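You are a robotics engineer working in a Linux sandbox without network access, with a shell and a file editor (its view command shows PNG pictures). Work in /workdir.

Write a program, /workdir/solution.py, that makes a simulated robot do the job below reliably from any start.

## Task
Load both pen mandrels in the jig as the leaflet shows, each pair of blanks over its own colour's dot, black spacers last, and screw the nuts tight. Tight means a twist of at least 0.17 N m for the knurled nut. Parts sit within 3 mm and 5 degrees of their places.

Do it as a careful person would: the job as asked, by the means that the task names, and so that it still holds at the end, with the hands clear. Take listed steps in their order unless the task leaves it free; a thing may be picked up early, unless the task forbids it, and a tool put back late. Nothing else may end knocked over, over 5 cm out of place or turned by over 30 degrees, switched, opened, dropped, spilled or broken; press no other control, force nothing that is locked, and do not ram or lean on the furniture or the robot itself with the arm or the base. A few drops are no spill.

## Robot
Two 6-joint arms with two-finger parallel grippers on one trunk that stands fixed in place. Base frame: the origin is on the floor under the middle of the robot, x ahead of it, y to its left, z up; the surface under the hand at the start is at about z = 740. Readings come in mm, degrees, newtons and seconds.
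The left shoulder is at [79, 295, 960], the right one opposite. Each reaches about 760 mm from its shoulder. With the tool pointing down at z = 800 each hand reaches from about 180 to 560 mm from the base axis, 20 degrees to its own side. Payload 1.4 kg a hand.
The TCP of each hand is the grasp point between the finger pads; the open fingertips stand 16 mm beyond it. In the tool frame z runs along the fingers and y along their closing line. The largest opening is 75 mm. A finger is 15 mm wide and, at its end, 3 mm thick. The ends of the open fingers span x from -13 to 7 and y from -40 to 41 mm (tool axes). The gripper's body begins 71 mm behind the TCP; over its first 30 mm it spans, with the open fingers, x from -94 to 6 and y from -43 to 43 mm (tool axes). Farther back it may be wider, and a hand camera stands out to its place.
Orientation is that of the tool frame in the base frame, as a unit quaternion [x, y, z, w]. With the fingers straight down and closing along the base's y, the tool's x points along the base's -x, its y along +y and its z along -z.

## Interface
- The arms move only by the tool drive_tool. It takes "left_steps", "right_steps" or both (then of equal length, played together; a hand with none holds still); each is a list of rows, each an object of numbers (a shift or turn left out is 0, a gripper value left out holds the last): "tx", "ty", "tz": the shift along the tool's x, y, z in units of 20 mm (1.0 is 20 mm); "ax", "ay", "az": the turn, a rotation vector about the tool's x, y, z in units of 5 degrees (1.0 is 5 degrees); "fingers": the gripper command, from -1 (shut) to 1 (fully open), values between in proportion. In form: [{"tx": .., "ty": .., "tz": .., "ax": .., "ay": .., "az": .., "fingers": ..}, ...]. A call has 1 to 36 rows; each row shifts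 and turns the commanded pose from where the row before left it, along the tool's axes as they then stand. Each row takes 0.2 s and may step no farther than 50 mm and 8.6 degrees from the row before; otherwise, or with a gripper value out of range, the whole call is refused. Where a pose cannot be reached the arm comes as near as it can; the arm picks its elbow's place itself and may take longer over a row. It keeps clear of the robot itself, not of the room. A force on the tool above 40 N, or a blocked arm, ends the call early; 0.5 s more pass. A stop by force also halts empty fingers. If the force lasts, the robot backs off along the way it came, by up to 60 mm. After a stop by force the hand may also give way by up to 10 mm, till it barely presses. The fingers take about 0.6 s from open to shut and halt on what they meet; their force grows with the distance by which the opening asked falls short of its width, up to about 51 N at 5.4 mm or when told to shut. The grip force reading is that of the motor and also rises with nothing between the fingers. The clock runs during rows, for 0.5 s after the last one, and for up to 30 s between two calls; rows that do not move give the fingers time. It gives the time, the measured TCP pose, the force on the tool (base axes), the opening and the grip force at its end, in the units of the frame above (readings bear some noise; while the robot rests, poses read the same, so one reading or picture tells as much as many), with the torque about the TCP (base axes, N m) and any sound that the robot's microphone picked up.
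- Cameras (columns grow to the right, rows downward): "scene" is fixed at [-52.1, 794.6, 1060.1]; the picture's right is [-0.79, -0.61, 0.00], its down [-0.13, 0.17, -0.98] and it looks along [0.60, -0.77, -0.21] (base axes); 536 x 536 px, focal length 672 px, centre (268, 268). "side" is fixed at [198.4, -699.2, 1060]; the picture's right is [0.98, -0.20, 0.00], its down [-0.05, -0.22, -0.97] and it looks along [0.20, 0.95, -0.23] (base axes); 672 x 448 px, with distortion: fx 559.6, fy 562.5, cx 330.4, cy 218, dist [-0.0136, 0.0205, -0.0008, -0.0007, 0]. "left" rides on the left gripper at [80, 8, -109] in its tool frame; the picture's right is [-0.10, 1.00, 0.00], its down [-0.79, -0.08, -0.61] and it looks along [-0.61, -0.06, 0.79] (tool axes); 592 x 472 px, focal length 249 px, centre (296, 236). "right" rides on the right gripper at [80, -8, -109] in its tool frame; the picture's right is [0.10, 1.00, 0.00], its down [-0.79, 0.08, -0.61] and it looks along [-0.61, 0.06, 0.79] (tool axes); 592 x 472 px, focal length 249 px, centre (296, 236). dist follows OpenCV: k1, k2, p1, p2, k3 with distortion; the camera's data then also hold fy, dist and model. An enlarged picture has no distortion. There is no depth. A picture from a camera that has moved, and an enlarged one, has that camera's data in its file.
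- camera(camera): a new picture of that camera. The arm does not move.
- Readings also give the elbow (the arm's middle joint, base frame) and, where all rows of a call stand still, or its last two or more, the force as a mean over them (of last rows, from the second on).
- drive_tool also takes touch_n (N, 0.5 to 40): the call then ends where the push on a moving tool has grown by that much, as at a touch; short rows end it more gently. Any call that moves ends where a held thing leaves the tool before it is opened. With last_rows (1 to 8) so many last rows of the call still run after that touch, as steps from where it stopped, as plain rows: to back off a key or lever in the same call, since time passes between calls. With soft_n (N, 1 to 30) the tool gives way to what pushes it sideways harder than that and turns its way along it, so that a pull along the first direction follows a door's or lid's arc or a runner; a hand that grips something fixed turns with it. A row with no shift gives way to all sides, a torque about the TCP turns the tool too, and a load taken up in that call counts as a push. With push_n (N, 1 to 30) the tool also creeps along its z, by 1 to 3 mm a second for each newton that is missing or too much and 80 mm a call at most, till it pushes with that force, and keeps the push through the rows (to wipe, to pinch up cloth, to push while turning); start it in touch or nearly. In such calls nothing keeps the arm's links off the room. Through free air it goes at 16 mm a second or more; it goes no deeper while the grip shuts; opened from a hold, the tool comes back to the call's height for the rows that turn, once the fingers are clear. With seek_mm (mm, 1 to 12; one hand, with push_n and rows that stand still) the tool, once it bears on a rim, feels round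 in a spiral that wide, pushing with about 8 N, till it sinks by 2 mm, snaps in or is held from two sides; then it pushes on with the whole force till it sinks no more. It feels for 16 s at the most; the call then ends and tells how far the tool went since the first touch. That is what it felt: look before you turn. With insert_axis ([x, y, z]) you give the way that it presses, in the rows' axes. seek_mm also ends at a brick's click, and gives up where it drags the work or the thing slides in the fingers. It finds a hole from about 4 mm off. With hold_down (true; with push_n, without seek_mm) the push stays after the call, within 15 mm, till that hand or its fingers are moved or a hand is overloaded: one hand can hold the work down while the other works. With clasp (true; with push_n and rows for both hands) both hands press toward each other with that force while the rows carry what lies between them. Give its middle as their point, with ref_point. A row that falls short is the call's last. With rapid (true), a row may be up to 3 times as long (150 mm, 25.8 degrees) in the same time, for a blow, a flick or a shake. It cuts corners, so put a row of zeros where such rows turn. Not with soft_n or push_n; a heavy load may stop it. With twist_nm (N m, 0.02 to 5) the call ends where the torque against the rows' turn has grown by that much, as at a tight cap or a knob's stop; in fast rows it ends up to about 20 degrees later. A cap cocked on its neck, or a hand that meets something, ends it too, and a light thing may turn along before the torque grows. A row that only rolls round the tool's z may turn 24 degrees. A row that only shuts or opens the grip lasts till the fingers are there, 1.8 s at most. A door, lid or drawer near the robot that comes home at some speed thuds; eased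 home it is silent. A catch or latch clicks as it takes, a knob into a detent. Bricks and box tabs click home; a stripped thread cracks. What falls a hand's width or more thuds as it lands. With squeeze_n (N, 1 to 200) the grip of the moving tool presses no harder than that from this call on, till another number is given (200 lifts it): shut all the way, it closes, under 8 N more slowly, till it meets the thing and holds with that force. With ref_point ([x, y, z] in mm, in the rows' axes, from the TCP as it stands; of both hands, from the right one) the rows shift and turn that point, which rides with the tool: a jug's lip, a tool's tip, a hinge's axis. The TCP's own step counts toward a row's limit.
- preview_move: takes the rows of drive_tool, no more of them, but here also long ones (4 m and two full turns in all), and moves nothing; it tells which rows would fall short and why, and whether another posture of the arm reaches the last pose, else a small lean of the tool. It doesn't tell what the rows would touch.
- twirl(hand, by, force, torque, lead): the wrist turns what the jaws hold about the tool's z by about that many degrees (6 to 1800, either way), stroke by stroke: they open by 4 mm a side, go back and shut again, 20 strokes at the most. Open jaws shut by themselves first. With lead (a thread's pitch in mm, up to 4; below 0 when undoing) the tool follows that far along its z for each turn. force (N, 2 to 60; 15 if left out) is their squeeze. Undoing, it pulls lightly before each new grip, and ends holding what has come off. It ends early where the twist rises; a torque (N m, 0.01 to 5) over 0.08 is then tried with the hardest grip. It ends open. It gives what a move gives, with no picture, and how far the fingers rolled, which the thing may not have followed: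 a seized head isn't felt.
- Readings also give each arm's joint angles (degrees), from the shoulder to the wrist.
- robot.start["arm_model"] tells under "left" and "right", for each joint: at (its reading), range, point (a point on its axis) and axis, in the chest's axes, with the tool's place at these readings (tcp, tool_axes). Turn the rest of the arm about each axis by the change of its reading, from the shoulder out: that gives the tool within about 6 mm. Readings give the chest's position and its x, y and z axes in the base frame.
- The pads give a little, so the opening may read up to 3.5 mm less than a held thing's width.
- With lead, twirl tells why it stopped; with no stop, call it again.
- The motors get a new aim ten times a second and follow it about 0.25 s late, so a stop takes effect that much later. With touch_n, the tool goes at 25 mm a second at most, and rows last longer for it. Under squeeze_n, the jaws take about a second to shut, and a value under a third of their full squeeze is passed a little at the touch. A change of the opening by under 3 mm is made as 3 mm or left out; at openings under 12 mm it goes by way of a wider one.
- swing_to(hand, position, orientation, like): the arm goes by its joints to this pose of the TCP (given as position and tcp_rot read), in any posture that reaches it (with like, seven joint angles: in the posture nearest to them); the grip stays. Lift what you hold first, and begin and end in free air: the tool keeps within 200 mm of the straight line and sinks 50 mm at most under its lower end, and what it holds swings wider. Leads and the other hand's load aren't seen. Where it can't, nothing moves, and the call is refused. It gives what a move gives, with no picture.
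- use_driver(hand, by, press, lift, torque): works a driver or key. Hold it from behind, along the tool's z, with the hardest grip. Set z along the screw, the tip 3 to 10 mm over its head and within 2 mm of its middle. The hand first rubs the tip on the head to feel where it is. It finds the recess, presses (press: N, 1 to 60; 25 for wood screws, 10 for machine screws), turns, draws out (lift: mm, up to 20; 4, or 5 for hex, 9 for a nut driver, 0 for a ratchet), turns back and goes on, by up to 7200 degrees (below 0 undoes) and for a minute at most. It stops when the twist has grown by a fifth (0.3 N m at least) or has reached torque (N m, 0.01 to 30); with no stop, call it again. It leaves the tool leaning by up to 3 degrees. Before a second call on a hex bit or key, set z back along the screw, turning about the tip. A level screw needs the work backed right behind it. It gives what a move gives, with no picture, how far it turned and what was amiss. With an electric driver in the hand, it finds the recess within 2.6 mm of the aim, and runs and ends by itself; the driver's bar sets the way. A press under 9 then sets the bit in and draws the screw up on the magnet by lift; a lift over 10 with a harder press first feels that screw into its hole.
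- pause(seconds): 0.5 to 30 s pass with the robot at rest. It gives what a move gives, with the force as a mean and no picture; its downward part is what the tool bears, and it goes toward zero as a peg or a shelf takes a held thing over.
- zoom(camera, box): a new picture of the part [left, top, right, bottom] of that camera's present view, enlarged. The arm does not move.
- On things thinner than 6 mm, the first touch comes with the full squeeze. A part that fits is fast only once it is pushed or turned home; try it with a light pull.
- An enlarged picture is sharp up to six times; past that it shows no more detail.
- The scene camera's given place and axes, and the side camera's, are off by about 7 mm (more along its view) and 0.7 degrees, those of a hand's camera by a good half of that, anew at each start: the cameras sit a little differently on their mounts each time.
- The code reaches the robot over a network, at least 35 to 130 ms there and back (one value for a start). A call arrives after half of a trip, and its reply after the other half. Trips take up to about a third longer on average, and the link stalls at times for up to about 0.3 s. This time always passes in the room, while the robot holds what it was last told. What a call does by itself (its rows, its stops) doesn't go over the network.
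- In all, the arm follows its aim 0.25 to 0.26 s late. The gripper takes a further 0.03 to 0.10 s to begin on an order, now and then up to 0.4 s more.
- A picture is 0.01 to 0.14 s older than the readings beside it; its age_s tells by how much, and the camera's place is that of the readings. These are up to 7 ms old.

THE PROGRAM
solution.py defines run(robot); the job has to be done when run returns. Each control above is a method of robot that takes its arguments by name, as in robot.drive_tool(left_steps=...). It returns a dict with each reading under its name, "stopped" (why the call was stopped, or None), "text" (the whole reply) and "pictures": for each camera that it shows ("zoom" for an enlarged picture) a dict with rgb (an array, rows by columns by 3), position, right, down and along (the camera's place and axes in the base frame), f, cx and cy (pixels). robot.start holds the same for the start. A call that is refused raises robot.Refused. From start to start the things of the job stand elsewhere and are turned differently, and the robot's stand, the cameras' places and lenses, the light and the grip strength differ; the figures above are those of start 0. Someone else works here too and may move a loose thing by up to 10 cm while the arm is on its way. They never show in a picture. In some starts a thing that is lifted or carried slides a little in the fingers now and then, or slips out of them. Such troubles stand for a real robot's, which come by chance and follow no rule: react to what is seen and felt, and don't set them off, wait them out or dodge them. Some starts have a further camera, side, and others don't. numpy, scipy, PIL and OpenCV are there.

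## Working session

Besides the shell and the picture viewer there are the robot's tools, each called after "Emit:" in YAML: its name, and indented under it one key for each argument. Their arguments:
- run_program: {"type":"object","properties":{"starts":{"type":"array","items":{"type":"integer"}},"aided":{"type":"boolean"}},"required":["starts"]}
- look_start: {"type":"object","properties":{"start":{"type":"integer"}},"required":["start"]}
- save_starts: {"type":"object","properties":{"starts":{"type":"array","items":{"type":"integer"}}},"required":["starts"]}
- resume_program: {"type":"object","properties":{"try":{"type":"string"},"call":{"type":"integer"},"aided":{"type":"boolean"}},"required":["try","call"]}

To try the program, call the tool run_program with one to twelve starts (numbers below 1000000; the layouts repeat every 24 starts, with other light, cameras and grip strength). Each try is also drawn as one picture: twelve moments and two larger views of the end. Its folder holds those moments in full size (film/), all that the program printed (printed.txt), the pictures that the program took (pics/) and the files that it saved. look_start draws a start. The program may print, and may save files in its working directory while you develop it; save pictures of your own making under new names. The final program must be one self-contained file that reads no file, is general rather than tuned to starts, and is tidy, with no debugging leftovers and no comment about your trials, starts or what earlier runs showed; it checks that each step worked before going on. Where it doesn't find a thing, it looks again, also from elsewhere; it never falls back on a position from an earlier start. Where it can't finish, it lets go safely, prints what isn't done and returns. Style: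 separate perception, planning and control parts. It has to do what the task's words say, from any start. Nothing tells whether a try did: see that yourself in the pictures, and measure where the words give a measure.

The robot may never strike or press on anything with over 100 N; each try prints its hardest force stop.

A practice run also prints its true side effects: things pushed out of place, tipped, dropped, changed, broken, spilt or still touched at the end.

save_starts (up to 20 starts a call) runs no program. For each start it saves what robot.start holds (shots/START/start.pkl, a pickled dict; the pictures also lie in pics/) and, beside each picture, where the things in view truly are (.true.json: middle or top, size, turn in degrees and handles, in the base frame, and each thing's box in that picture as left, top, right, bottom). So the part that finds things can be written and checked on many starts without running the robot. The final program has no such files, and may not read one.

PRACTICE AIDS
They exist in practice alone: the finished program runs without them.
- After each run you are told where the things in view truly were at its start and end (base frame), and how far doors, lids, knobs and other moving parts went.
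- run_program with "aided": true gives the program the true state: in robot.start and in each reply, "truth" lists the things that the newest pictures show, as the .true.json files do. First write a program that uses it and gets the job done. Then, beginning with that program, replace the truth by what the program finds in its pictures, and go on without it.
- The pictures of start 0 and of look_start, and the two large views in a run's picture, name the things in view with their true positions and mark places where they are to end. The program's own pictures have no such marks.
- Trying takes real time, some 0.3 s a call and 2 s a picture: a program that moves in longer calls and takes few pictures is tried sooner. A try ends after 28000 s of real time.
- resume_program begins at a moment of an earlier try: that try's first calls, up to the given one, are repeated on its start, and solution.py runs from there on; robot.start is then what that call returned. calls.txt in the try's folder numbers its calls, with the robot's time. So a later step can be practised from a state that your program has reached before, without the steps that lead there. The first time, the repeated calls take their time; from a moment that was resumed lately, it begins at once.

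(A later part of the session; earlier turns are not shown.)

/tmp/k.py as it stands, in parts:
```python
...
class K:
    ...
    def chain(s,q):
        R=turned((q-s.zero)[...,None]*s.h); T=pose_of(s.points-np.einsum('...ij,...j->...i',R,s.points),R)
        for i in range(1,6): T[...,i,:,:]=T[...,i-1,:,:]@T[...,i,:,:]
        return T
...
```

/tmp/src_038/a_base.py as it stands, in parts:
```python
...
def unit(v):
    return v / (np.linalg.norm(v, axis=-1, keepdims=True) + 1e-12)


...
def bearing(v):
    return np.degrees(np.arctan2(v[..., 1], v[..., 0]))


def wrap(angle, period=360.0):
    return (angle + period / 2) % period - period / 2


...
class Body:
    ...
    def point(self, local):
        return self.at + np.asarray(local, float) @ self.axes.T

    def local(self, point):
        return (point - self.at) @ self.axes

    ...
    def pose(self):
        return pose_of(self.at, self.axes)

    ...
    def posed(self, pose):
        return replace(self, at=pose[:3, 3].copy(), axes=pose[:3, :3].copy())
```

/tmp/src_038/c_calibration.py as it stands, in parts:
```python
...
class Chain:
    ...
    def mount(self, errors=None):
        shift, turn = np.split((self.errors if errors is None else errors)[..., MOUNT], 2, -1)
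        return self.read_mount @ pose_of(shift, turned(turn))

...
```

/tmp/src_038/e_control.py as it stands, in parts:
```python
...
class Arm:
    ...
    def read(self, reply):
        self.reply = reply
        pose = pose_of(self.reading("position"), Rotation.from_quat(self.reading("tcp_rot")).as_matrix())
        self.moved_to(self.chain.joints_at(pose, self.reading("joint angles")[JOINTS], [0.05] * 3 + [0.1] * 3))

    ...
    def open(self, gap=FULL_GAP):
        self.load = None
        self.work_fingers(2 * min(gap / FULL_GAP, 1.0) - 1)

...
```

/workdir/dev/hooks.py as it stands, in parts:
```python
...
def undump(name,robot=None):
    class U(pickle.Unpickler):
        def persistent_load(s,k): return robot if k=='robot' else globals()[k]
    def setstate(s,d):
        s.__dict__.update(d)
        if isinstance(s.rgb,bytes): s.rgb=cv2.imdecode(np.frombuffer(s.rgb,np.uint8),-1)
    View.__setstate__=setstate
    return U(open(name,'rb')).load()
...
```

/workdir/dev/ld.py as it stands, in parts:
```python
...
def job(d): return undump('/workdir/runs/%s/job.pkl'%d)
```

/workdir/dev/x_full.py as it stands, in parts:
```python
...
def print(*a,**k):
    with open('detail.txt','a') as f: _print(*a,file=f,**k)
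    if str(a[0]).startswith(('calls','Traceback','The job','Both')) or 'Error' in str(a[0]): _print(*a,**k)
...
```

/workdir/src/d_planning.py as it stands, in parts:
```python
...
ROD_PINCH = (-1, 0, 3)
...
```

```bash
cd /workdir; cat src/e_control.py src/f_survey.py
```

```text
# ======================================================================================
# Control
# ======================================================================================

# Degrees by which each joint trails its aim: without load, for each N m of load, and to one side.
FRICTION = np.array([0.37, 0.65, 1.0, 0.75, 0.85, 0.85])
LOAD_FRICTION = np.array([0, 0.095, 0, 0.25, 0, 0])
BIAS = np.array([0.0, -0.35, -0.1, 0.0, 0.0, 0.0])
COMPLIANCE = np.array([0, 0.6, 0.7, 5, 5, 5])             # degrees for each N m that a held thing adds
STICTION = np.array([0.45, 0.6, 0.45, 0.4, 0.4, 0.35])
TAP_GAIN = np.array([0.45, 0.38, 0.48, 0.4, 0.42, 0.38])   # how far a joint follows a tap of one row
GEAR_PLAY, READING_NOISE = 0.15, 0.1
STRETCHED = 44.0                                         # with the elbow straighter, a tap throws the hand about
STAGE = 40.0


class Arm:
    """One arm with its hand and camera."""

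    def __init__(self, robot, side, world):
        self.robot, self.side, self.world = robot, side, world
        self.chain = Chain(robot.start, side)
        self.play, self.joints, self.load = np.zeros(6), self.chain.zero, None
        self.stiction = np.array([STICTION] * 2)         # downward and upward, as last felt
        self.drift = np.zeros(6)                         # by how much moves have lately missed
        self.read(robot.start)
        self.aim = self.joints
        self.command = self.chain.read_pose(self.joints)

    # ---- Readings

    def read(self, reply):
        self.reply = reply
        pose = pose_of(self.reading("position"), Rotation.from_quat(self.reading("tcp_rot")).as_matrix())
        self.moved_to(self.chain.joints_at(pose, self.reading("joint angles")[JOINTS], [0.05] * 3 + [0.1] * 3))

    def reading(self, name):
        return np.array(self.reply[f"{self.side}_{name}"], float)

    def moved_to(self, joints):
        change = joints - self.joints
        self.play = np.clip(self.play + change * (np.abs(change) > READING_NOISE) / GEAR_PLAY, -1, 1)
        self.joints = joints

    gap = property(lambda self: float(self.reading("finger_gap")))
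    twist = property(lambda self: float(self.reading("torque")[2]))
    pose = property(lambda self: self.chain.pose(self.joints, self.play))
    held = property(lambda self: self.load.posed(self.pose @ self.load.pose))

    def view(self, box):
        """An enlarged picture, with the camera where it truly is."""
        view = View(self.robot.zoom(camera=self.side, box=[int(edge) for edge in box])["pictures"]["zoom"])
        tool = view.pose @ np.linalg.inv(self.chain.read_mount)
        self.moved_to(self.chain.joints_at(tool, self.joints, [0.05] * 3 + [0.01] * 3))
        view.pose = self.pose @ self.chain.mount()
        return view

    def wide_view(self):
        """The half of the picture that the hand leaves free, at twice the size."""
        width, height = self.frame.size // 2
        left, right = self.view((0, 0, width, height)), self.view((width, 0, 2 * width, height))
        gain = np.median((left.rgb[:, -1] + 1.0) / (right.rgb[:, 0] + 1.0), 0)
        halves = [left.rgb / np.maximum(gain, 1), right.rgb * np.minimum(gain, 1)]
        left.rgb, left.pose = np.hstack(halves).round().astype(np.uint8), right.pose
        return left

    def close_view(self, points, border=8.0):
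        """An enlarged picture of these points, with a border in mm."""
        frame = self.frame
        pixels = frame.project(points)
        reach = np.ptp(pixels, axis=0) / 2 + border * frame.focal / frame.depth(points).min()
        half = frame.size / 2 * np.clip((2 * reach / frame.size).max(), 1 / 6, 1)
        middle = np.clip((pixels.min(0) + pixels.max(0)) / 2, half, frame.size - half)
        return self.view(np.r_[middle - half, middle + half].round())

    @property
    def frame(self):
        """The camera as it now stands, without a new picture."""
        view = copy(self.chain.lens)
        view.pose = self.pose @ self.chain.mount()
        return view

    # ---- Moves

    def rows_to(self, aim, rapid):
        """The rows that take the commanded pose to these joint aims."""
        goal, rows = self.chain.read_pose(aim), []
        shift, turn = np.split(difference(goal, self.command), 2)
        count = int(max(np.linalg.norm(shift) / 49, np.linalg.norm(turn) / 8.5) / (1 + 2 * rapid)) + 1
        for _ in range(count):
            values = np.r_[shift @ self.command[:3, :3] / 20, turn @ self.command[:3, :3] / 5] / count
            rows.append(dict(zip(("tx", "ty", "tz", "ax", "ay", "az"), values.tolist())))
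            self.command = pose_of(self.command[:3, 3] + shift / count, turned(turn / count) @ self.command[:3, :3])
        self.command, self.aim = goal, aim
        self.moved_to(np.clip(self.joints, aim - 3.5 * FRICTION, aim + 3.5 * FRICTION))
        return rows

    def drive(self, aims, **options):
        """Go through joint aims, a row each."""
        self.send([row for aim in aims for row in self.rows_to(aim, "rapid" in options)], **options)

    def send(self, rows, **options):
        for first in range(0, len(rows), 36):
            self.read(self.robot.drive_tool(**{f"{self.side}_steps": rows[first:first + 36]}, **options))
            stopped = self.reply["stopped"] or any("out of reach" in key for key in self.reply) and "out of reach"
            if stopped:
                self.aim, self.command = self.joints, self.chain.read_pose(self.joints)
                self.resync()
                raise Stopped(f"the {self.side} arm was stopped: {stopped}")

    def resync(self):
        """Tell the arm its commanded pose outright; rows only tell it steps, whose errors add up."""
        with suppress(self.robot.Refused):
            self.read(self.robot.swing_to(hand=self.side, position=self.command[:3, 3].tolist(),
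                                          orientation=Rotation.from_matrix(self.command[:3, :3]).as_quat().tolist(),
                                          like=self.reading("joint angles").tolist()))

    def friction(self, joints):
        return FRICTION + LOAD_FRICTION * np.abs(self.chain.loads(joints))

    def bias(self, joints):
        """The middle of the friction's band: the aim that leaves each joint free of it."""
        if self.load is None:
            return BIAS + self.drift
        lifts = np.degrees(self.chain.jacobian(self.chain.links(joints), self.load.middle)[..., 2, :]) / 1000
        return BIAS + self.drift + COMPLIANCE * WEIGHTS[self.load.kind] * lifts

    def glide(self, way, rest=2, **options):
        """Go through joint poses, a row each, with aims that lead them by the friction."""
        way = np.vstack([way] + [way[-1]] * rest)
        leads = [np.clip((self.aim - self.bias(self.joints) - self.joints) / self.friction(self.joints), -1, 1)]
        for step in np.diff(way, axis=0, prepend=[self.joints]):
            leads.append(np.clip(leads[-1] + step / 0.15, -1, 1))
        self.drive(way + self.bias(way) + leads[1:] * self.friction(way), **options)

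    def tap(self, wanted):
        """Move the joints by small angles: a short, strong aim breaks their friction."""
        before, way = self.joints, np.sign(wanted)
        index = (way > 0).astype(int), np.arange(6)
        middle = before + self.bias(before)
        kick = way * (self.friction(before) + self.stiction[index]) + wanted / TAP_GAIN
        self.drive([middle, middle + kick, middle + wanted, middle + wanted], rapid=True)
        self.play[0] = 0.0                               # the jolt leaves the first joint anywhere in its play
        short = (np.abs(wanted) - (self.joints - before) * way) * np.abs(way)
        stuck = (short > 0.85 * np.abs(wanted)) & (way != 0)
        self.stiction[index] = np.clip(self.stiction[index] + 0.1 * stuck + np.clip(short, -0.25, 0.1) / 2, -0.3, 1.1)

    def miss(self, goal, point=(0, 0, 0)):
        """The shift of a point of the tool, and the turn, that would take the tool to the goal."""
        offset = pose_of(point, np.eye(3))
        return difference(goal @ offset, self.pose @ offset)

    def settle(self, goal, level, upright, turn=1.0, point=(0, 0, 0), tries=16):
        """Bring the tool within these tolerances of the goal; tells whether that was reached."""
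        allowed, stretched = np.array([level, level, upright, turn, turn, turn]), self.joints[2] < STRETCHED
        for _ in range(2 if stretched else tries):
            miss = self.miss(goal, point) / allowed
            if np.linalg.norm(miss) < 1:
                return True
            slope = self.chain.jacobian(self.chain.links(self.joints), point) / allowed[:, None]
            effects = np.linalg.norm(slope, axis=0)
            for held_still in (1e6, 0.0):                # the first joint has most play, so it is spared if it can be
                wanted = np.linalg.solve(slope.T @ slope + np.diag(0.03 * effects ** 2 + 0.3 + held_still * np.eye(6)[0]),
                                         slope.T @ miss)
                if np.linalg.norm(miss - slope @ wanted) < 0.8:
                    break
            if stretched or np.abs(wanted[:3]).max() > 1.0 or np.abs(wanted).max() > 2.0:
                self.follow([self.reach(goal)], 12)
            else:
                worth = np.abs(wanted) * effects
                self.tap(np.clip(wanted, -0.6, 0.6) * (worth > min(0.3, worth.max() / 2)))
        return np.linalg.norm(self.miss(goal, point) / allowed) < 1

    def follow(self, way, step=45.0, rest=2):
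        self.glide(paced([self.joints, *way], step), rest)

    def straight(self, *goals, step=9.0, **options):
        """Move the tool along straight lines through these poses."""
        pose, poses = self.pose, []
        for goal in goals:
            change = difference(goal, pose)
            count = int(np.linalg.norm(change * TURN_WEIGHT) / step) + 2
            shares = np.linspace(0, 1, count + 1)[1:, None]
            poses += list(pose_of(pose[:3, 3] + shares * change[:3], turned(shares * change[3:]) @ pose[:3, :3]))
            pose = goal
        way, reached = self.chain.solve(np.array(poses), self.joints)
        if not reached.all():
            raise Barred(f"the {self.side} arm can't go straight to its goal")
        self.glide(way, **options)

    def nodded(self, joints, depth):
        """These joints, with the hand lowered by the shoulder alone."""
        return joints + [0, -depth / self.chain.jacobian(self.chain.links(joints))[2, 1], 0, 0, 0, 0]

    def nod(self, depth):
        """Lower the hand in a way that lets no other joint stray."""
        self.glide(np.linspace(self.joints, self.nodded(self.joints, depth), 6)[1:])

    def above(self, pose, depth):
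        """The pose from which a nod of that depth leads to this one."""
        return self.chain.pose(self.nodded(self.reach(pose), -depth))

    def swing(self, pose, centre, first, last, step=6.0, **options):
        """Turn the tool from a pose about the upright through centre, from one angle to another."""
        count = int(abs(last - first) / step) + 2
        angles = np.interp(np.arange(1.0, count + 1), [0, 1, count - 1, count], [0, 0.5, count - 1.5, count - 1]) / (count - 1)
        way, reached = self.chain.solve(swung(pose, centre, first + angles * (last - first)))
        if not reached.all():
            raise Barred(f"the {self.side} arm can't swing round the nut")
        self.glide(way, **options)

    def back_off(self):
        """Out from between the things, by the way that leaves most room."""
        steps, options = np.linspace(0.2, 1, 5)[:, None], []
        for back, up in ((0, 50), (STAND_OFF, 0), (STAND_OFF, 20), (30, 45), (0, 20)):
            goals = shifted(self.pose, steps * (up * UP - back * forward(self.pose)))
            joints, reached = self.chain.solve(goals, self.joints)
            if reached.all():
                options.append((clearance(self.chain, joints, self.world.solids(), self.gap, self.load).sum(), goals[-1]))
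        if options:
            self.straight(max(options, key=lambda option: option[0])[1])

    def travel(self, goal, watch=None):
        """Go through free air to these joint readings; watch is called after each short stage."""
        self.resync()
        way = route(self.chain, self.joints, goal, self.world.solids(), self.gap, self.load)
        if way is None:
            raise Barred(f"the {self.side} arm has no free way")
        if watch:
            rows = paced(way, 25)
            gone = np.linalg.norm(np.diff(self.chain.pose(rows)[:, :3, 3], axis=0), axis=1).cumsum()
            for stage in np.split(rows, np.flatnonzero(np.diff(gone // STAGE, prepend=0)) + 1):
                self.glide(stage)
                watch()
        else:
            self.follow(way[1:])
            self.drift += 0.2 * np.clip(goal - self.joints, -1, 1) * (np.abs(goal - way[-2]) > 1.5)

    def reach(self, pose):
        """Joint readings for a pose near the present one, or else in the usual posture."""
        for near in (self.joints, None)[::1 if level_distance(pose[:3, 3], self.pose[:3, 3]) < 100 else -1]:
            joints, reached = self.chain.solve(pose, near)
            if reached:
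                return joints
        raise Barred(f"the {self.side} arm can't reach its goal")

    def rise(self):
        """From the start, straight up to over the tallest thing."""
        place = self.pose[:3, 3] * [1, 1, 0] + (TABLE + 312) * UP
        axes = tool_axes(bearing(place - self.chain.points[0]), 22)
        self.follow([self.chain.solve(pose_of(place, axes), self.joints)[0]])

    def park(self):
        """Out of the other arm's way."""
        outward = np.sign(self.chain.points[0, 1]) * 60
        place = self.chain.points[0] * [1, 1, 0] + 290 * heading(outward) + (TABLE + 315) * UP
        goal = self.chain.solve(pose_of(place, tool_axes(outward, 20)))[0]
        if span(goal, self.joints) > 60:
            self.travel(goal)

    # ---- Fingers

    def work_fingers(self, fingers, **options):
        with suppress(Stopped):                          # a stop halts the fingers, but eases the arm
            return self.send([{"fingers": fingers}, {}], **options)
        self.send([{"fingers": fingers}, {}], **options)

    def open(self, gap=FULL_GAP):
        self.load = None
        self.work_fingers(2 * min(gap / FULL_GAP, 1.0) - 1)

    def shut(self, force):
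        self.work_fingers(-1.0, squeeze_n=force)

class Survey:
    """Looks over the table with both hands, calibrates the arms and maps what it finds."""

    def __init__(self, arms, world):
        self.arms, self.world = arms, world
        self.shots, self.fingertips = [], {}
        self.random = np.random.default_rng(0)
        cells = np.stack(np.meshgrid(*[np.arange(*ends, 30) for ends in AREA], [TABLE + 6]), -1).reshape(-1, 3)
        self.cells = cells[np.min([level_distance(cells, arm.chain.points[0]) for arm in arms], 0) < 700]
        self.unseen = np.ones(len(self.cells))

    def take_turn(self, arm):
        for other in self.arms:
            if other is not arm:
                other.park()

    def shoot(self, arm):
        view = arm.wide_view()
        sightings = [(part.kind, view.project(part.middle), part.score, part.yaw) for part in find_parts(view, 0.52)]
        view.forget()
        self.unseen *= 1 - 0.75 * in_sight(arm.chain, arm.joints[None], self.cells, self.screens())[0]
        return Shot(arm.chain, arm.joints, arm.play, view, sightings)

    def screens(self):
        return [solid for body in self.world.of_kind("jig", "rack") for solid in solids_of(body)]

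    def learn(self, arm):
        """Take a shot and let it correct the calibration."""
        known = [part for part, _ in gather(self.shots, 16)]
        self.shots.append(self.shoot(arm))
        align(self.shots[-1], known)
        self.calibrate(22)

    def calibrate(self, tolerance):
        return adjust([arm.chain for arm in self.arms], self.shots, gather(self.shots, tolerance), self.fingertips)

    def interest(self, places):
        """What a look at each cell is worth: most where it is unseen and near to these places."""
        nearest = level_distance(self.cells[:, None], places).min(1)
        return self.unseen * (0.15 + np.exp(-(nearest / 170) ** 2))

    def go_to_best(self, arm, poses, merit):
        for index in np.argsort(-merit)[:8]:
            way = route(arm.chain, arm.joints, poses[index], self.world.solids(), arm.gap, arm.load)
            with suppress(Stopped):
                if way:
                    return arm.follow(way[1:], rest=4)
        raise Trouble(f"the {arm.side} arm finds no place to look from")

    def high_poses(self, arm):
        """Poses to look down from, and how well each shows each cell."""
        self.take_turn(arm)
        poses = viewpoints(arm.chain, self.world, 900, TABLE + 295, (8, 38), self.random)
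        return poses, in_sight(arm.chain, poses, self.cells, self.screens())

    def explore(self, arm, looks):
        """Look from above at the parts of the table that have been seen least."""
        poses, sight = self.high_poses(arm)
        for _ in range(looks):
            marks = np.array([part.middle for part, _ in gather(self.shots, 16)]).reshape(-1, 3)
            overlap = np.minimum(in_sight(arm.chain, poses, marks, self.screens()).sum(1), 4) + 0.5
            self.go_to_best(arm, poses, sight @ self.interest(marks if len(marks) else [[400.0, 0, TABLE]]) * overlap)
            self.learn(arm)

    def refine(self, arm, looks):
        """Look at the parts from postures like those of the work, each unlike those before."""
        self.take_turn(arm)
        poses = viewpoints(arm.chain, self.world, 900, TABLE + 130, (20, 48), self.random)
        marks = np.array([part.middle for part, members in gather(self.shots, 12) if len(members) > 1])
        sight = np.minimum(in_sight(arm.chain, poses, marks, self.screens()).sum(1), 7)
        for _ in range(looks):
            before = np.array([shot.joints for shot in self.shots if shot.chain is arm.chain])
            self.go_to_best(arm, poses, sight * np.linalg.norm(poses[:, None] - before, axis=-1).min(1) ** 0.7)
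            self.learn(arm)

    def see_fingertips(self, arm):
        views = [shot.view for shot in self.shots if shot.chain is arm.chain]
        own = copy(views[0])
        own.pose = arm.chain.mount()
        self.fingertips[arm.chain] = find_fingertips(views, own.project(FINGERTIP * [[1, -1, 1], [1, 1, 1]]))

    def map_fixtures(self):
        views = [shot.view for shot in self.shots]
        jig, rack = find_jig(views), find_mandrels(views)
        if jig and rack:
            self.world.jig, self.world.bodies = jig, [jig, *rack]
        return bool(jig and rack)

    def map_parts(self):
        """Put the best-seen parts of each kind on the map; tells whether all are there."""
        self.world.bodies = [body for body in self.world.bodies if body not in self.world.loose(*PARTS)]
        views = [shot.view for shot in self.shots]
        for part, members in sorted(gather(self.shots, 10), key=lambda group: -group[0].score):
            if (len(self.world.of_kind(part.kind)) < COUNTS[part.kind] and len(members) > 1
                    and all(level_distance(part.at, other.at) > 12 for other in self.world.bodies)):
                self.world.bodies.append(confirm(part, views, [3, 3, 0, 0, 0, 10 * (part.kind in BLANKS)], (3, 2, 2)))
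        return not self.world.missing()

    def map_clutter(self):
        solids = [solid for body in self.world.bodies for solid in solids_of(body)]
        circles = find_clutter([shot.view for shot in self.shots], lambda cells: distances(cells + UP, solids) < 25)
        self.world.clutter = [column(place, radius + 20) for place, radius in circles]

    def run(self):
        for arm in self.arms:
            arm.rise()
        for attempt in range(4):
            for arm in self.arms:
                self.explore(arm, 3 if attempt else 5)
            self.calibrate(14)
            if self.map_fixtures():
                break
        else:
            raise Trouble("the jig and the mandrels were not found")
        self.map_parts()
        self.map_clutter()
        for arm in self.arms[::-1]:
            self.refine(arm, 5)
            self.see_fingertips(arm)
        for attempts_left in (2, 1, 0):
            self.calibrate(10)
            self.map_fixtures()
            if self.map_parts() or not attempts_left:
                break
            for arm in self.arms:
                self.explore(arm, 2)
        self.map_clutter()
        self.world.mark_spots()
        self.world.stacks = [Stack(self.world.jig, side) for side in (1, -1)]

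    # ---- Things that have gone astray

    def mask_known(self, arm, view):
        for hull in finger_hulls(arm.pose, arm.gap) + [hull for body in self.world.bodies for hull in hulls_of(body)]:
            view.hide(hull)
        return view

    def is_new(self, place, least):
        """Whether a place on the table is this far from all that the map holds."""
        return AREA[0][0] - 30 < place[0] < AREA[0][1] and distances(place[None], self.world.solids())[0] > least

    def strays(self, arm, shot, lost):
        """The missing things that close views show where a shot has something that is not on the map."""
        view, tried, found = self.mask_known(arm, shot.view), [], []
        patches = sorted(find_patches(view), key=lambda patch: level_distance(view.at_height(patch[0], TABLE), lost))
        for pixel, kinds in [(pixel, (kind,)) for kind, pixel, *_ in shot.sightings] + patches:
            place = view.at_height(pixel, TABLE + 8)
            kinds = [kind for kind in self.world.missing() if kind in kinds]
            new = self.is_new(place, 5) or "mandrel" in kinds and self.is_new(view.at_height(pixel, TABLE + SHANK + 13), 5)
            if (kinds and new and len(tried) < 7 and level_distance(place, view.eye) < 520
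                    and all(level_distance(place, other) > 10 for other in tried)):
                tried.append(place)
                close = self.mask_known(arm, arm.close_view(place[None], 75 if "mandrel" in kinds else 35))
                found.append(max((identify(kind, close, place) for kind in kinds), key=lambda body: body.score))
        return [body for body in found if body.score > 0.55 and self.is_new(body.middle, 3)]

    def review(self, lost):
        """Find what the map lacks, beginning round the place where it was lost; two looks have to agree."""
        self.shots, self.unseen, earlier, latest = [], np.ones(len(self.cells)), [], []
        for arm in sorted(self.arms, key=lambda arm: level_distance(arm.chain.points[0], lost)) * 3:
            poses, sight = self.high_poses(arm)
            for _ in range(4):
                wanted = self.interest([lost]) + sum(40 * (level_distance(self.cells, body.middle) < 30) for body in latest)
                self.go_to_best(arm, poses, sight @ wanted * (span(poses, arm.joints) > 150))
                self.shots.append(self.shoot(arm))
                earlier, latest = earlier + latest, self.strays(arm, self.shots[-1], lost)
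                for body, other in product(latest, earlier):
                    if agree(body, other) and body.kind in self.world.missing() and self.is_new(body.middle, 3):
                        best = max(body, other, key=lambda each: each.score)
                        best = best.moved((body.middle + other.middle) / 2 - best.middle)
                        self.world.bodies.append(handier(self.arms, self.world, best))
                if not self.world.missing():
                    return
        raise Hopeless(f"a thing is not found again ({', '.join(self.world.missing())})")
```

```bash
cd /workdir; cat dev/hooks.py dev/x_full.py dev/x_short.py dev/x_inject.py dev/ld.py dev/ev_collar.py dev/det.sh dev/sub.py dev/mont.py; ls runs | tail -30; df -h /workdir | tail -1
```

```text
import pickle, os, time, io, glob, traceback, json
from PIL import Image
np.set_printoptions(precision=2,suppress=True,linewidth=200)
class Counter:
    def __init__(s,robot): s.__dict__.update(robot=robot,n=0,start=robot.start,Refused=robot.Refused,t=robot.start['time_s'],truth=robot.start.get('truth'),last=robot.start)
    def __getattr__(s,k):
        f=getattr(s.robot,k)
        def g(*a,**kw):
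            s.n+=1; r=f(*a,**kw); s.t=r.get('time_s',s.t)
            if 'left_position' in r:
                s.last=r; h='left' if 'left_steps' in kw or kw.get('hand')=='left' else 'right'; rows=kw.get(h+'_steps',())
                if k!='camera': open('readings.txt','a').write('%d %.1f %s %s n%d %s p%s F%s T%s gap %.1f g %.0f %s %s\n'%(s.n,s.t,k[:5],h[0],len(rows),{a:b for a,b in kw.items() if a in('rapid','twist_nm','squeeze_n','touch_n','soft_n','push_n')} or '',np.round(r[h+'_position'],1),np.round(r[h+'_wrist_force'],0),np.round(r[h+'_torque'],2),r[h+'_finger_gap'],r[h+'_gripper_force'],r.get('stopped') or '',{a:b for a,b in r.items() if not a.startswith(('left','right','chest')) and a not in('text','pictures','time_s','stopped','truth')} or ''))
            if any('out of reach' in q for q in r) or 'short' in r.get('text',''): open('readings.txt','a').write('TEXT '+r['text'][:900].replace('\n',' | ')+'\n')
            if r.get('truth'): s.truth=r['truth']
            return r
        return g
NAMES=('Fix','Body','View','Shot','Chain','World','Arm','Survey','Job','Transfer','Grip','Stack','Worker','Lookout')
class P(pickle.Pickler):
    def persistent_id(s,o):
        if type(o).__name__=='Counter': return 'robot'
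        if type(o).__name__=='function' and o.__name__ in globals(): return o.__name__
        if isinstance(o,type) and o.__name__ in NAMES : return o.__name__
    def reducer_override(s,o):
        if type(o).__name__ in NAMES and not isinstance(o,type):
            import copyreg
            d={k:v for k,v in o.__dict__.items() if k!='edges'}
            if 'rgb' in d: d['rgb']=cv2.imencode('.png',d['rgb'])[1].tobytes()
            return copyreg._reconstructor,(type(o),object,None),d
        return NotImplemented
def dump(o,name):
    with open(name,'wb') as f: P(f).dump(o)
def undump(name,robot=None):
    class U(pickle.Unpickler):
        def persistent_load(s,k): return robot if k=='robot' else globals()[k]
    def setstate(s,d):
        s.__dict__.update(d)
        if isinstance(s.rgb,bytes): s.rgb=cv2.imdecode(np.frombuffer(s.rgb,np.uint8),-1)
    View.__setstate__=setstate
    return U(open(name,'rb')).load()
VERBOSE=[1]; LOG=[]; SEEN=[0]
def _wrap():
    global locate
    g,t,l=Arm.glide,Arm.tap,locate
    def glide(s,way,*a,**k):
        b=s.joints; g(s,way,*a,**k); LOG.append(('glide',s.side,b,np.array(way),s.aim,s.joints,s.chain.loads(s.joints),s.load.kind if s.load else None,s.bias(s.joints)))
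    def tap(s,w):
        b=s.joints; st=s.stiction.copy(); t(s,w); LOG.append(('tap',s.side,b,w,st,s.joints,s.chain.loads(b),s.load.kind if s.load else None,s.bias(s.joints)))
    def loc(body,view,*a,**k):
        f=l(body,view,*a,**k)
        if os.getcwd().count('/runs/') or os.path.exists('pics'):
            img=view.rgb.copy()
            for u in view.project(contour(f,view.eye,3)[0]):
                if np.abs(u).max()<1e4: cv2.circle(img,tuple(np.round(u*8).astype(int)),6,(0,255,0),-1,cv2.LINE_AA,3)
            img=np.ascontiguousarray(img[::-1,::-1]); cv2.putText(img,'%s %.2f'%(f.kind,f.score),(5,460),0,.7,(255,0,0),2)
            if VERBOSE[0]: print('  see',SEEN[0]+1,f.kind,f.middle-body.middle,turn_of(f.axes@body.axes.T).round(1),'%.2f'%f.score)
            SEEN[0]+=1; Image.fromarray(img).save('see_%03d.jpg'%SEEN[0],quality=88); v=copy(view); v.forget(); LOG.append(('see',SEEN[0],body,f,v,a,k))
        return f
    Arm.glide,Arm.tap,locate=glide,tap,loc
_wrap()
def snap(robot,name,cam='scene',box=None):
    p=(robot.zoom(camera=cam,box=box)['pictures']['zoom'] if box else robot.camera(camera=cam)['pictures'][cam]); Image.fromarray(np.asarray(p['rgb'])).save(name+'.png')
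def resumed(robot,path):
    """state saved by an earlier try"""
    robot=Counter(robot); return robot,undump('/workdir/runs/'+path,robot)
def draw(view,pts,col=(0,255,0),img=None,k=1):
    img=cv2.resize(view.rgb,None,fx=k,fy=k,interpolation=cv2.INTER_CUBIC) if img is None else img
    for u in (view.project(pts)+.5)*k-.5:
        if np.abs(u).max()<1e4: cv2.circle(img,tuple(np.round(u*8).astype(int)),6,col,-1,cv2.LINE_AA,3)
    return img
VERBOSE[0]=0
_print=print
def print(*a,**k):
    with open('detail.txt','a') as f: _print(*a,file=f,**k)
    if str(a[0]).startswith(('calls','Traceback','The job','Both')) or 'Error' in str(a[0]): _print(*a,**k)
_take,_screw,_step,_review=Job.take,Worker.screw_down,Job.step,Survey.review
def take(s,T):
    r=T.arm.robot; print('  >',T.body.kind,T.body.at[:2].round(),T.arm.side[0],'tilt',T.grip.tilt,'lean',T.grip.lean,'askew',T.grip.askew,'az',T.taking,T.leaving,'cost %.1f'%T.cost,T.goal.at[:2] if isinstance(T.goal,Body) else T.goal.colour,'call',r.n,'see',SEEN[0],'t %.0f'%r.t); _take(s,T)
def screw_down(s,*a):
    r=s.arm.robot; print('  > screw',s.arm.side[0],a[1].tilt,a[2],'call',r.n,'see',SEEN[0],'t %.0f'%r.t); _screw(s,*a)
SETB=[0]
def step(s):
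    try: _step(s)
    except (Trouble,Hopeless):
        SETB[0]+=1; r=s.arms[0].robot; print('   !%d'%SETB[0],' '.join(f.name for f in traceback.extract_tb(__import__('sys').exc_info()[2])[2:]),'call',r.n,'see',SEEN[0],'gap',[a.gap for a in s.arms]); snap(r,'setback%d'%SETB[0]); raise
def review(s,*a):
    try: _review(s,*a)
    finally:
        print('   review',len(s.shots),[(b.kind,b.middle.round(),b.lying,round(b.yaw),round(b.score,2)) for b in s.world.bodies[-1:]],s.world.missing()); dump(s.shots,'review%d.pkl'%SETB[0])
Job.take,Worker.screw_down,Job.step,Survey.review=take,screw_down,step,review
_run=run
def run(robot):
    robot=Counter(robot); J=[]; init=Job.__init__; t=time.time()
    def keep(s,*a): J.append(s); init(s,*a)
    Job.__init__=keep
    try: _run(robot)
    except Exception: print(traceback.format_exc()[-900:])
    snap(robot,'end')
    dump(J[0],'job.pkl'); dump([l for l in LOG if l[0]!='see'],'log.pkl')
    for l in LOG:
        if l[0]=='see': l[4].rgb=np.ascontiguousarray(l[4].rgb)
    dump([l for l in LOG if l[0]=='see'],'sees.pkl')
    print('calls',robot.n,'setbacks',SETB[0],'t %.0f'%robot.t,'real %.0f'%(time.time()-t),[len(s.bodies) for s in J[0].world.stacks],[s.tight for s in J[0].world.stacks])
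LEVEL=3
class Enough(Exception): pass
_step2=Job.step
def step2(s):
    if not s.worker and min(len(k.bodies) for k in s.world.stacks)>=LEVEL: raise Hopeless('enough')
    _step2(s)
Job.step=step2
# lets go of held things on purpose, to practise finding them again
KINDS={'mandrel':2,'steel':1,'yellow':1,'purple':0,'brass':1,'spacer':1,'nut':1}
INJ={'left':None,'rng':None}
_take3=Job.take
def take3(s,T):
    if INJ['rng'] is None: INJ['rng']=np.random.default_rng(int(abs(s.arms[0].robot.start['left_position'][0])*10)+SEED)
    INJ['left']=None; _take3(s,T)
    if KINDS[T.body.kind]>0 and isinstance(T.goal,Stack):
        KINDS[T.body.kind]-=1; INJ['left']=int(INJ['rng'].integers(8,36) if T.body.kind=='mandrel' else INJ['rng'].integers(2,16))
Job.take=take3
_rec=Job.recover
def rec(s): INJ['left']=None; return _rec(s)
Job.recover=rec
_drive=Arm.drive
SEED=0
def drive(s,aims,**o):
    if INJ['left'] is None or s.load is None or o: return _drive(s,aims,**o)
    if len(aims)<=INJ['left']:
        INJ['left']-=len(aims); return _drive(s,aims,**o)
    k=max(INJ['left'],1); INJ['left']=None; _drive(s,aims[:k])
    topple=s.load.kind=='mandrel' and KINDS['mandrel']==0 and TOPPLE
    print('   INJECT',s.load.kind,s.pose[:3,3].round(),'call',s.robot.n,'topple' if topple else '')
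    if topple:
        s.straight(pose_of(s.pose[:3,3]+60*UP,s.pose[:3,:3]@turned([0,INJ['rng'].choice([-12,12]),INJ['rng'].choice([-14,14])])))
        s.read(s.robot.drive_tool(**{s.side+'_steps':[{'fingers':.5},{},{},{}]}))
    else: s.read(s.robot.drive_tool(**{s.side+'_steps':[{'fingers':2*(s.gap+7)/75-1}]}))
    s.read(s.robot.drive_tool(**{s.side+'_steps':[{'fingers':-1.}]}))
    if s.gap<2: raise Stopped('the held thing left (on purpose)')
    if len(aims)>k: _drive(s,aims[k:])
Arm.drive=drive
TOPPLE=True
exec(open('/workdir/dev/lib.py').read()); _l=locate; exec(open('/workdir/dev/hooks.py').read()); locate=_l
def job(d): return undump('/workdir/runs/%s/job.pkl'%d)
import sys
exec(open('/workdir/dev/lib.py').read()); _l=locate; exec(open('/workdir/dev/hooks.py').read()); locate=_l
for d in sys.argv[1:]:
    S=undump('/workdir/runs/%s/sees.pkl'%d); J=undump('/workdir/runs/%s/job.pkl'%d); ch=J.arms[0].chain; n=0; ref=None
    for _,k,body,f,v,a,kw in S:
        if body.kind!='mandrel' or body.feature is not shank_contour: continue
        tool=v.pose@np.linalg.inv(ch.mount()); ax=body.axes[:,2]; tcp=carried(tool,np.array([[-1.,0,3]]))[0]; s=(tcp-body.at)@ax
        if a[0]==6: ref=body.posed(np.linalg.inv(tool)@body.pose)
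        if a[0]==4 or ref is None: continue
        held=ref.posed(tool@ref.pose); pinch=held.point([0,0,held.local(tcp)[2]])
        if not v.shows(pinch-25*held.axes[:,2]): continue
        t=time.time(); g=find_collar(held,pinch,tool[:3,1],v)
        rod=slide(replace(held,feature=partial(rod_contour,low=SHANK),pivot=59),v.reduced(min(1,2.5*v.depth(pinch)/v.focal)),10,(.85,.92,1,1.08,1.17))
        print(d,k,'old %.2f'%f.score,'new %.2f'%g.score,'held at %.0f'%g.local(tcp)[2],'swing %.1f'%(turn_of(g.axes@held.axes.T)@tool[:3,1]),(g.at-f.at).round(1),'rod %.2f'%rod.score,'t %.1f'%(time.time()-t))
        n+=1
        if n>7: break
#!/bin/bash
# details of a run, without the looks at the load that found nothing new
grep -v '^ *\(File\|~\|\^\|raise\|<run\|self\.\|fix =\|found =\|return\|arm\.\|$\)' /workdir/runs/$1/detail.txt | sed 's/  */ /g; s/ lean 0.0 askew 0.0//; s/\[ /[/g; s/ \]/]/g; s/np\.\(float64\|True_\|False_\)/\1/g; s/array//g' | grep -vE '^ load \[(-?[01]\.[0-9]? ?){3}\] \[(-?[01]\.[0-9]? ?){3}\] 0\.[6-9]|still lacks' | cut -c1-150
import glob
def sub(key,a,b,n=1):
    path=glob.glob('/workdir/src/%s_*.py'%key)[0] if len(key)==1 else key
    s=open(path).read(); assert a in s,(path,a); open(path,'w').write(s.replace(a,b,n))
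def between(key,a,b,new):
    path=glob.glob('/workdir/src/%s_*.py'%key)[0] if len(key)==1 else key
    s=open(path).read(); i=s.index(a); j=s.index(b,i) if b else len(s); open(path,'w').write(s[:i]+new+s[j:])
import sys,glob
from PIL import Image, ImageDraw
cols=int(sys.argv[1]); w=int(sys.argv[2]); fs=sys.argv[3:]
ims=[Image.open(f).convert('RGB') for f in fs]
ims=[i.resize((w,round(i.size[1]*w/i.size[0])),Image.LANCZOS) for i in ims]
h=max(i.size[1] for i in ims); n=(len(ims)+cols-1)//cols
m=Image.new('RGB',(w*cols,h*n))
for k,i in enumerate(ims):
    ImageDraw.Draw(i).text((3,3),fs[k].split('/')[-1],fill=(0,255,0)); m.paste(i,((k%cols)*w,(k//cols)*h))
m.save('/tmp/a.png')
035_start1
035_start2
035_start3
035_start5
036_start10
036_start11
036_start12
036_start13
036_start14
036_start15
036_start16
036_start4
036_start6
036_start7
036_start8
036_start9
037_start1
037_start2
037_start3
037_start5
037_start6
037_start8
038_start1
038_start2
038_start3
038_start5
039_start2
039_start3
039_start5
039_start6
/dev/vda        252G  9.9G   72G  13% /
```

```bash
cd /workdir; cat dev/lib.py; cat > dev/ev_held.py <<'E'
import sys
exec(open('/workdir/dev/ld.py').read())
def cases(d):
    S=undump('/workdir/runs/%s/sees.pkl'%d); J=job(d); out=[]; last=None
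    for _,k,body,f,v,a,kw in S:
        if body.kind!='mandrel': continue
        ft=body.feature; name=getattr(ft,'__name__',None) or getattr(getattr(ft,'func',None),'__name__',None)
        if name not in('shank_contour','collar_contour'): continue
        if not(kw.get('tipping')==1.5 or (len(a)==4 and a[3]==1.5 and a[0]!=2)): continue
        best=None
        for arm in J.arms:
            tool=v.pose@np.linalg.inv(arm.chain.mount()); L=body.posed(np.linalg.inv(tool)@body.pose); off=np.linalg.norm(L.local(np.array(ROD_PINCH))[:2])
            if best is None or off<best[0]: best=(off,tool,arm)
        out.append((k,body,f,v,best[1],name))
    return out
def describe(b,tool):
    L=b.posed(np.linalg.inv(tool)@b.pose); h=L.local(np.array(ROD_PINCH,float))[2]; p=L.point([0,0,h])-ROD_PINCH; z=L.axes[:,2]
    side=unit(np.cross([0,1,0],z))
    return 'h %5.1f y %4.1f s %4.1f out %4.1f sw %5.1f spin %5.1f sc %.2f'%(h,p[1],p@side,np.degrees(np.arcsin(z[1])),np.degrees(np.arctan2(z[0],-z[2])),wrap(bearing(L.axes[1]),60),b.score)
if __name__=='__main__':
  for d in sys.argv[1:]:
    for k,body,f,v,tool,name in cases(d): print(d,k,name[:3],describe(f,tool))
E
python3 dev/ev_held.py 039_start2 039_start6 | head -70
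```

```text
import glob,pickle,json,sys,time,os
from PIL import Image
for p in sorted(glob.glob('/workdir/src/[a-z]_*.py')): exec(compile(open(p).read(),p,'exec'))
np.set_printoptions(precision=2,suppress=True,linewidth=200)
def start(i): return pickle.load(open('/workdir/shots/%d/start.pkl'%i,'rb'))
def kind_of(n): return next((k for k in PARTS if k in n),'mandrel')
def things(i):
    th={}
    for f in glob.glob('/workdir/shots/%d/pics/*.true.json'%i):
        for t in json.load(open(f))['things']: th[(t['name'],tuple(t['centre']))]=t
    return list(th.values())
def load(f):
    c=pickle.load(open(f+'.pkl','rb')); c['rgb']=np.array(Image.open(f+'.png')); return c
def draw(view,pts,col=(0,255,0),img=None,k=1):
    img=cv2.resize(view.rgb,None,fx=k,fy=k,interpolation=cv2.INTER_CUBIC) if img is None else img
    for u in (view.project(pts)+.5)*k-.5:
        if np.abs(u).max()<1e4: cv2.circle(img,tuple(np.round(u*8).astype(int)),6,col,-1,cv2.LINE_AA,3)
    return img
039_start2 3 sha h 102.8 y -0.7 s -6.0 out -0.3 sw -61.2 spin -20.6 sc 0.43
039_start2 7 sha h 103.6 y -0.4 s -9.3 out -0.2 sw -65.4 spin -20.6 sc 0.65
039_start2 11 sha h 104.1 y -0.7 s -3.4 out -0.2 sw -66.8 spin -20.6 sc 0.62
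039_start2 15 sha h 104.0 y -0.7 s -4.3 out -0.2 sw -66.5 spin -20.6 sc 0.64
039_start2 19 sha h 104.2 y -0.5 s -5.9 out -0.3 sw -67.2 spin -20.6 sc 0.60
039_start2 23 sha h 104.4 y -0.6 s -4.8 out -0.3 sw -67.7 spin -20.6 sc 0.64
039_start2 27 sha h 104.2 y -0.4 s -7.0 out -0.2 sw -67.1 spin -20.3 sc 0.66
039_start2 28 sha h 108.7 y -0.8 s  0.6 out  0.4 sw -66.7 spin -20.3 sc 0.18
039_start2 32 sha h 133.3 y  0.3 s -7.4 out  0.4 sw -76.0 spin -20.1 sc 0.54
039_start2 36 sha h 133.1 y  0.4 s -7.3 out  0.3 sw -76.9 spin -20.1 sc 0.53
039_start2 41 sha h 134.0 y -0.1 s  0.2 out -0.1 sw -83.4 spin -20.2 sc 0.64
039_start2 45 sha h 134.1 y -0.1 s  0.7 out -0.1 sw -84.1 spin -20.1 sc 0.64
039_start2 50 sha h 133.0 y  0.3 s -3.7 out 10.8 sw -82.9 spin -21.7 sc 0.64
039_start2 54 sha h 134.1 y  0.0 s  0.6 out -0.1 sw -83.6 spin -20.1 sc 0.64
039_start2 59 col h 134.7 y  0.4 s -2.9 out  0.3 sw -81.8 spin -20.1 sc 0.81
039_start2 60 sha h 133.9 y -0.0 s -0.9 out -0.1 sw -82.1 spin -20.0 sc 0.66
039_start2 120 sha h 103.1 y -0.0 s  0.9 out  0.2 sw -62.1 spin -20.3 sc 0.78
039_start2 121 sha h 103.4 y  0.0 s  3.0 out  0.2 sw -63.2 spin -20.2 sc 0.74
039_start2 122 sha h 101.5 y  0.7 s  5.3 out  9.9 sw -65.5 spin -25.0 sc 0.78
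039_start2 123 sha h 101.5 y  0.6 s  4.9 out  9.8 sw -65.4 spin -24.9 sc 0.76
039_start2 124 sha h 101.6 y  0.5 s  4.8 out  9.7 sw -65.3 spin -24.8 sc 0.74
039_start6 9 sha h 104.1 y  0.0 s -1.3 out  0.1 sw -62.0 spin  10.4 sc 0.80
039_start6 10 sha h 104.2 y  0.0 s -1.3 out  0.1 sw -62.2 spin  10.3 sc 0.79
039_start6 11 sha h 104.2 y -0.0 s -0.6 out  0.2 sw -62.1 spin  10.3 sc 0.77
039_start6 12 sha h 104.2 y -0.0 s -1.0 out  0.2 sw -62.0 spin  10.3 sc 0.78
039_start6 13 sha h 104.6 y -2.9 s -2.1 out  1.2 sw -62.9 spin  10.3 sc 0.23
039_start6 17 sha h 104.7 y -3.0 s -1.3 out  1.4 sw -62.3 spin  10.3 sc 0.22
039_start6 21 col h 104.9 y -0.5 s  7.1 out  1.4 sw -66.6 spin  10.4 sc 0.37
039_start6 35 sha h 103.4 y  0.0 s -0.3 out  0.0 sw -62.0 spin   0.4 sc 0.83
039_start6 36 sha h 103.5 y -0.0 s  0.5 out  0.1 sw -62.3 spin   0.3 sc 0.83
039_start6 37 sha h 103.4 y  0.1 s -0.1 out  0.2 sw -61.7 spin   0.3 sc 0.78
039_start6 39 sha h 103.4 y  0.1 s -0.3 out  0.2 sw -61.9 spin   0.1 sc 0.80
039_start6 40 sha h 103.4 y  0.1 s -0.2 out  0.2 sw -62.0 spin  -0.0 sc 0.84
039_start6 41 sha h 103.4 y  0.0 s -0.2 out  0.2 sw -61.9 spin  -0.2 sc 0.84
039_start6 97 sha h 103.3 y  0.1 s -0.7 out  0.1 sw -61.7 spin -20.5 sc 0.72
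039_start6 98 sha h 103.1 y  0.0 s -1.6 out  0.1 sw -61.4 spin -20.6 sc 0.71
039_start6 99 sha h 103.4 y  0.1 s  0.3 out  0.1 sw -62.1 spin -20.7 sc 0.77
039_start6 100 sha h 103.2 y  0.1 s -1.0 out  0.2 sw -61.6 spin -20.8 sc 0.80
039_start6 101 sha h 103.2 y  0.1 s -0.8 out  0.2 sw -61.5 spin -21.2 sc 0.80
039_start6 103 sha h 103.2 y  0.1 s -1.3 out  0.2 sw -61.7 spin -21.3 sc 0.82
039_start6 104 sha h 103.2 y  0.2 s -1.1 out  0.3 sw -61.8 spin -21.5 sc 0.80
039_start6 105 sha h 103.2 y  0.2 s -1.1 out  0.3 sw -61.7 spin -21.7 sc 0.81
039_start6 107 sha h 103.2 y  0.2 s -1.0 out  0.3 sw -61.6 spin -21.8 sc 0.78
039_start6 108 sha h 103.2 y  0.2 s -1.0 out  0.2 sw -61.4 spin -21.8 sc 0.76
039_start6 109 sha h 103.2 y  0.2 s -1.3 out  0.3 sw -61.4 spin -21.8 sc 0.75
039_start6 110 col h 103.2 y -0.1 s -0.5 out -0.2 sw -61.4 spin -22.0 sc 0.77
039_start6 111 col h 102.8 y -0.2 s -0.6 out -0.3 sw -60.5 spin -21.8 sc 0.64
039_start6 115 col h 103.5 y -0.1 s  1.3 out  0.4 sw -71.4 spin -22.1 sc 0.94
```

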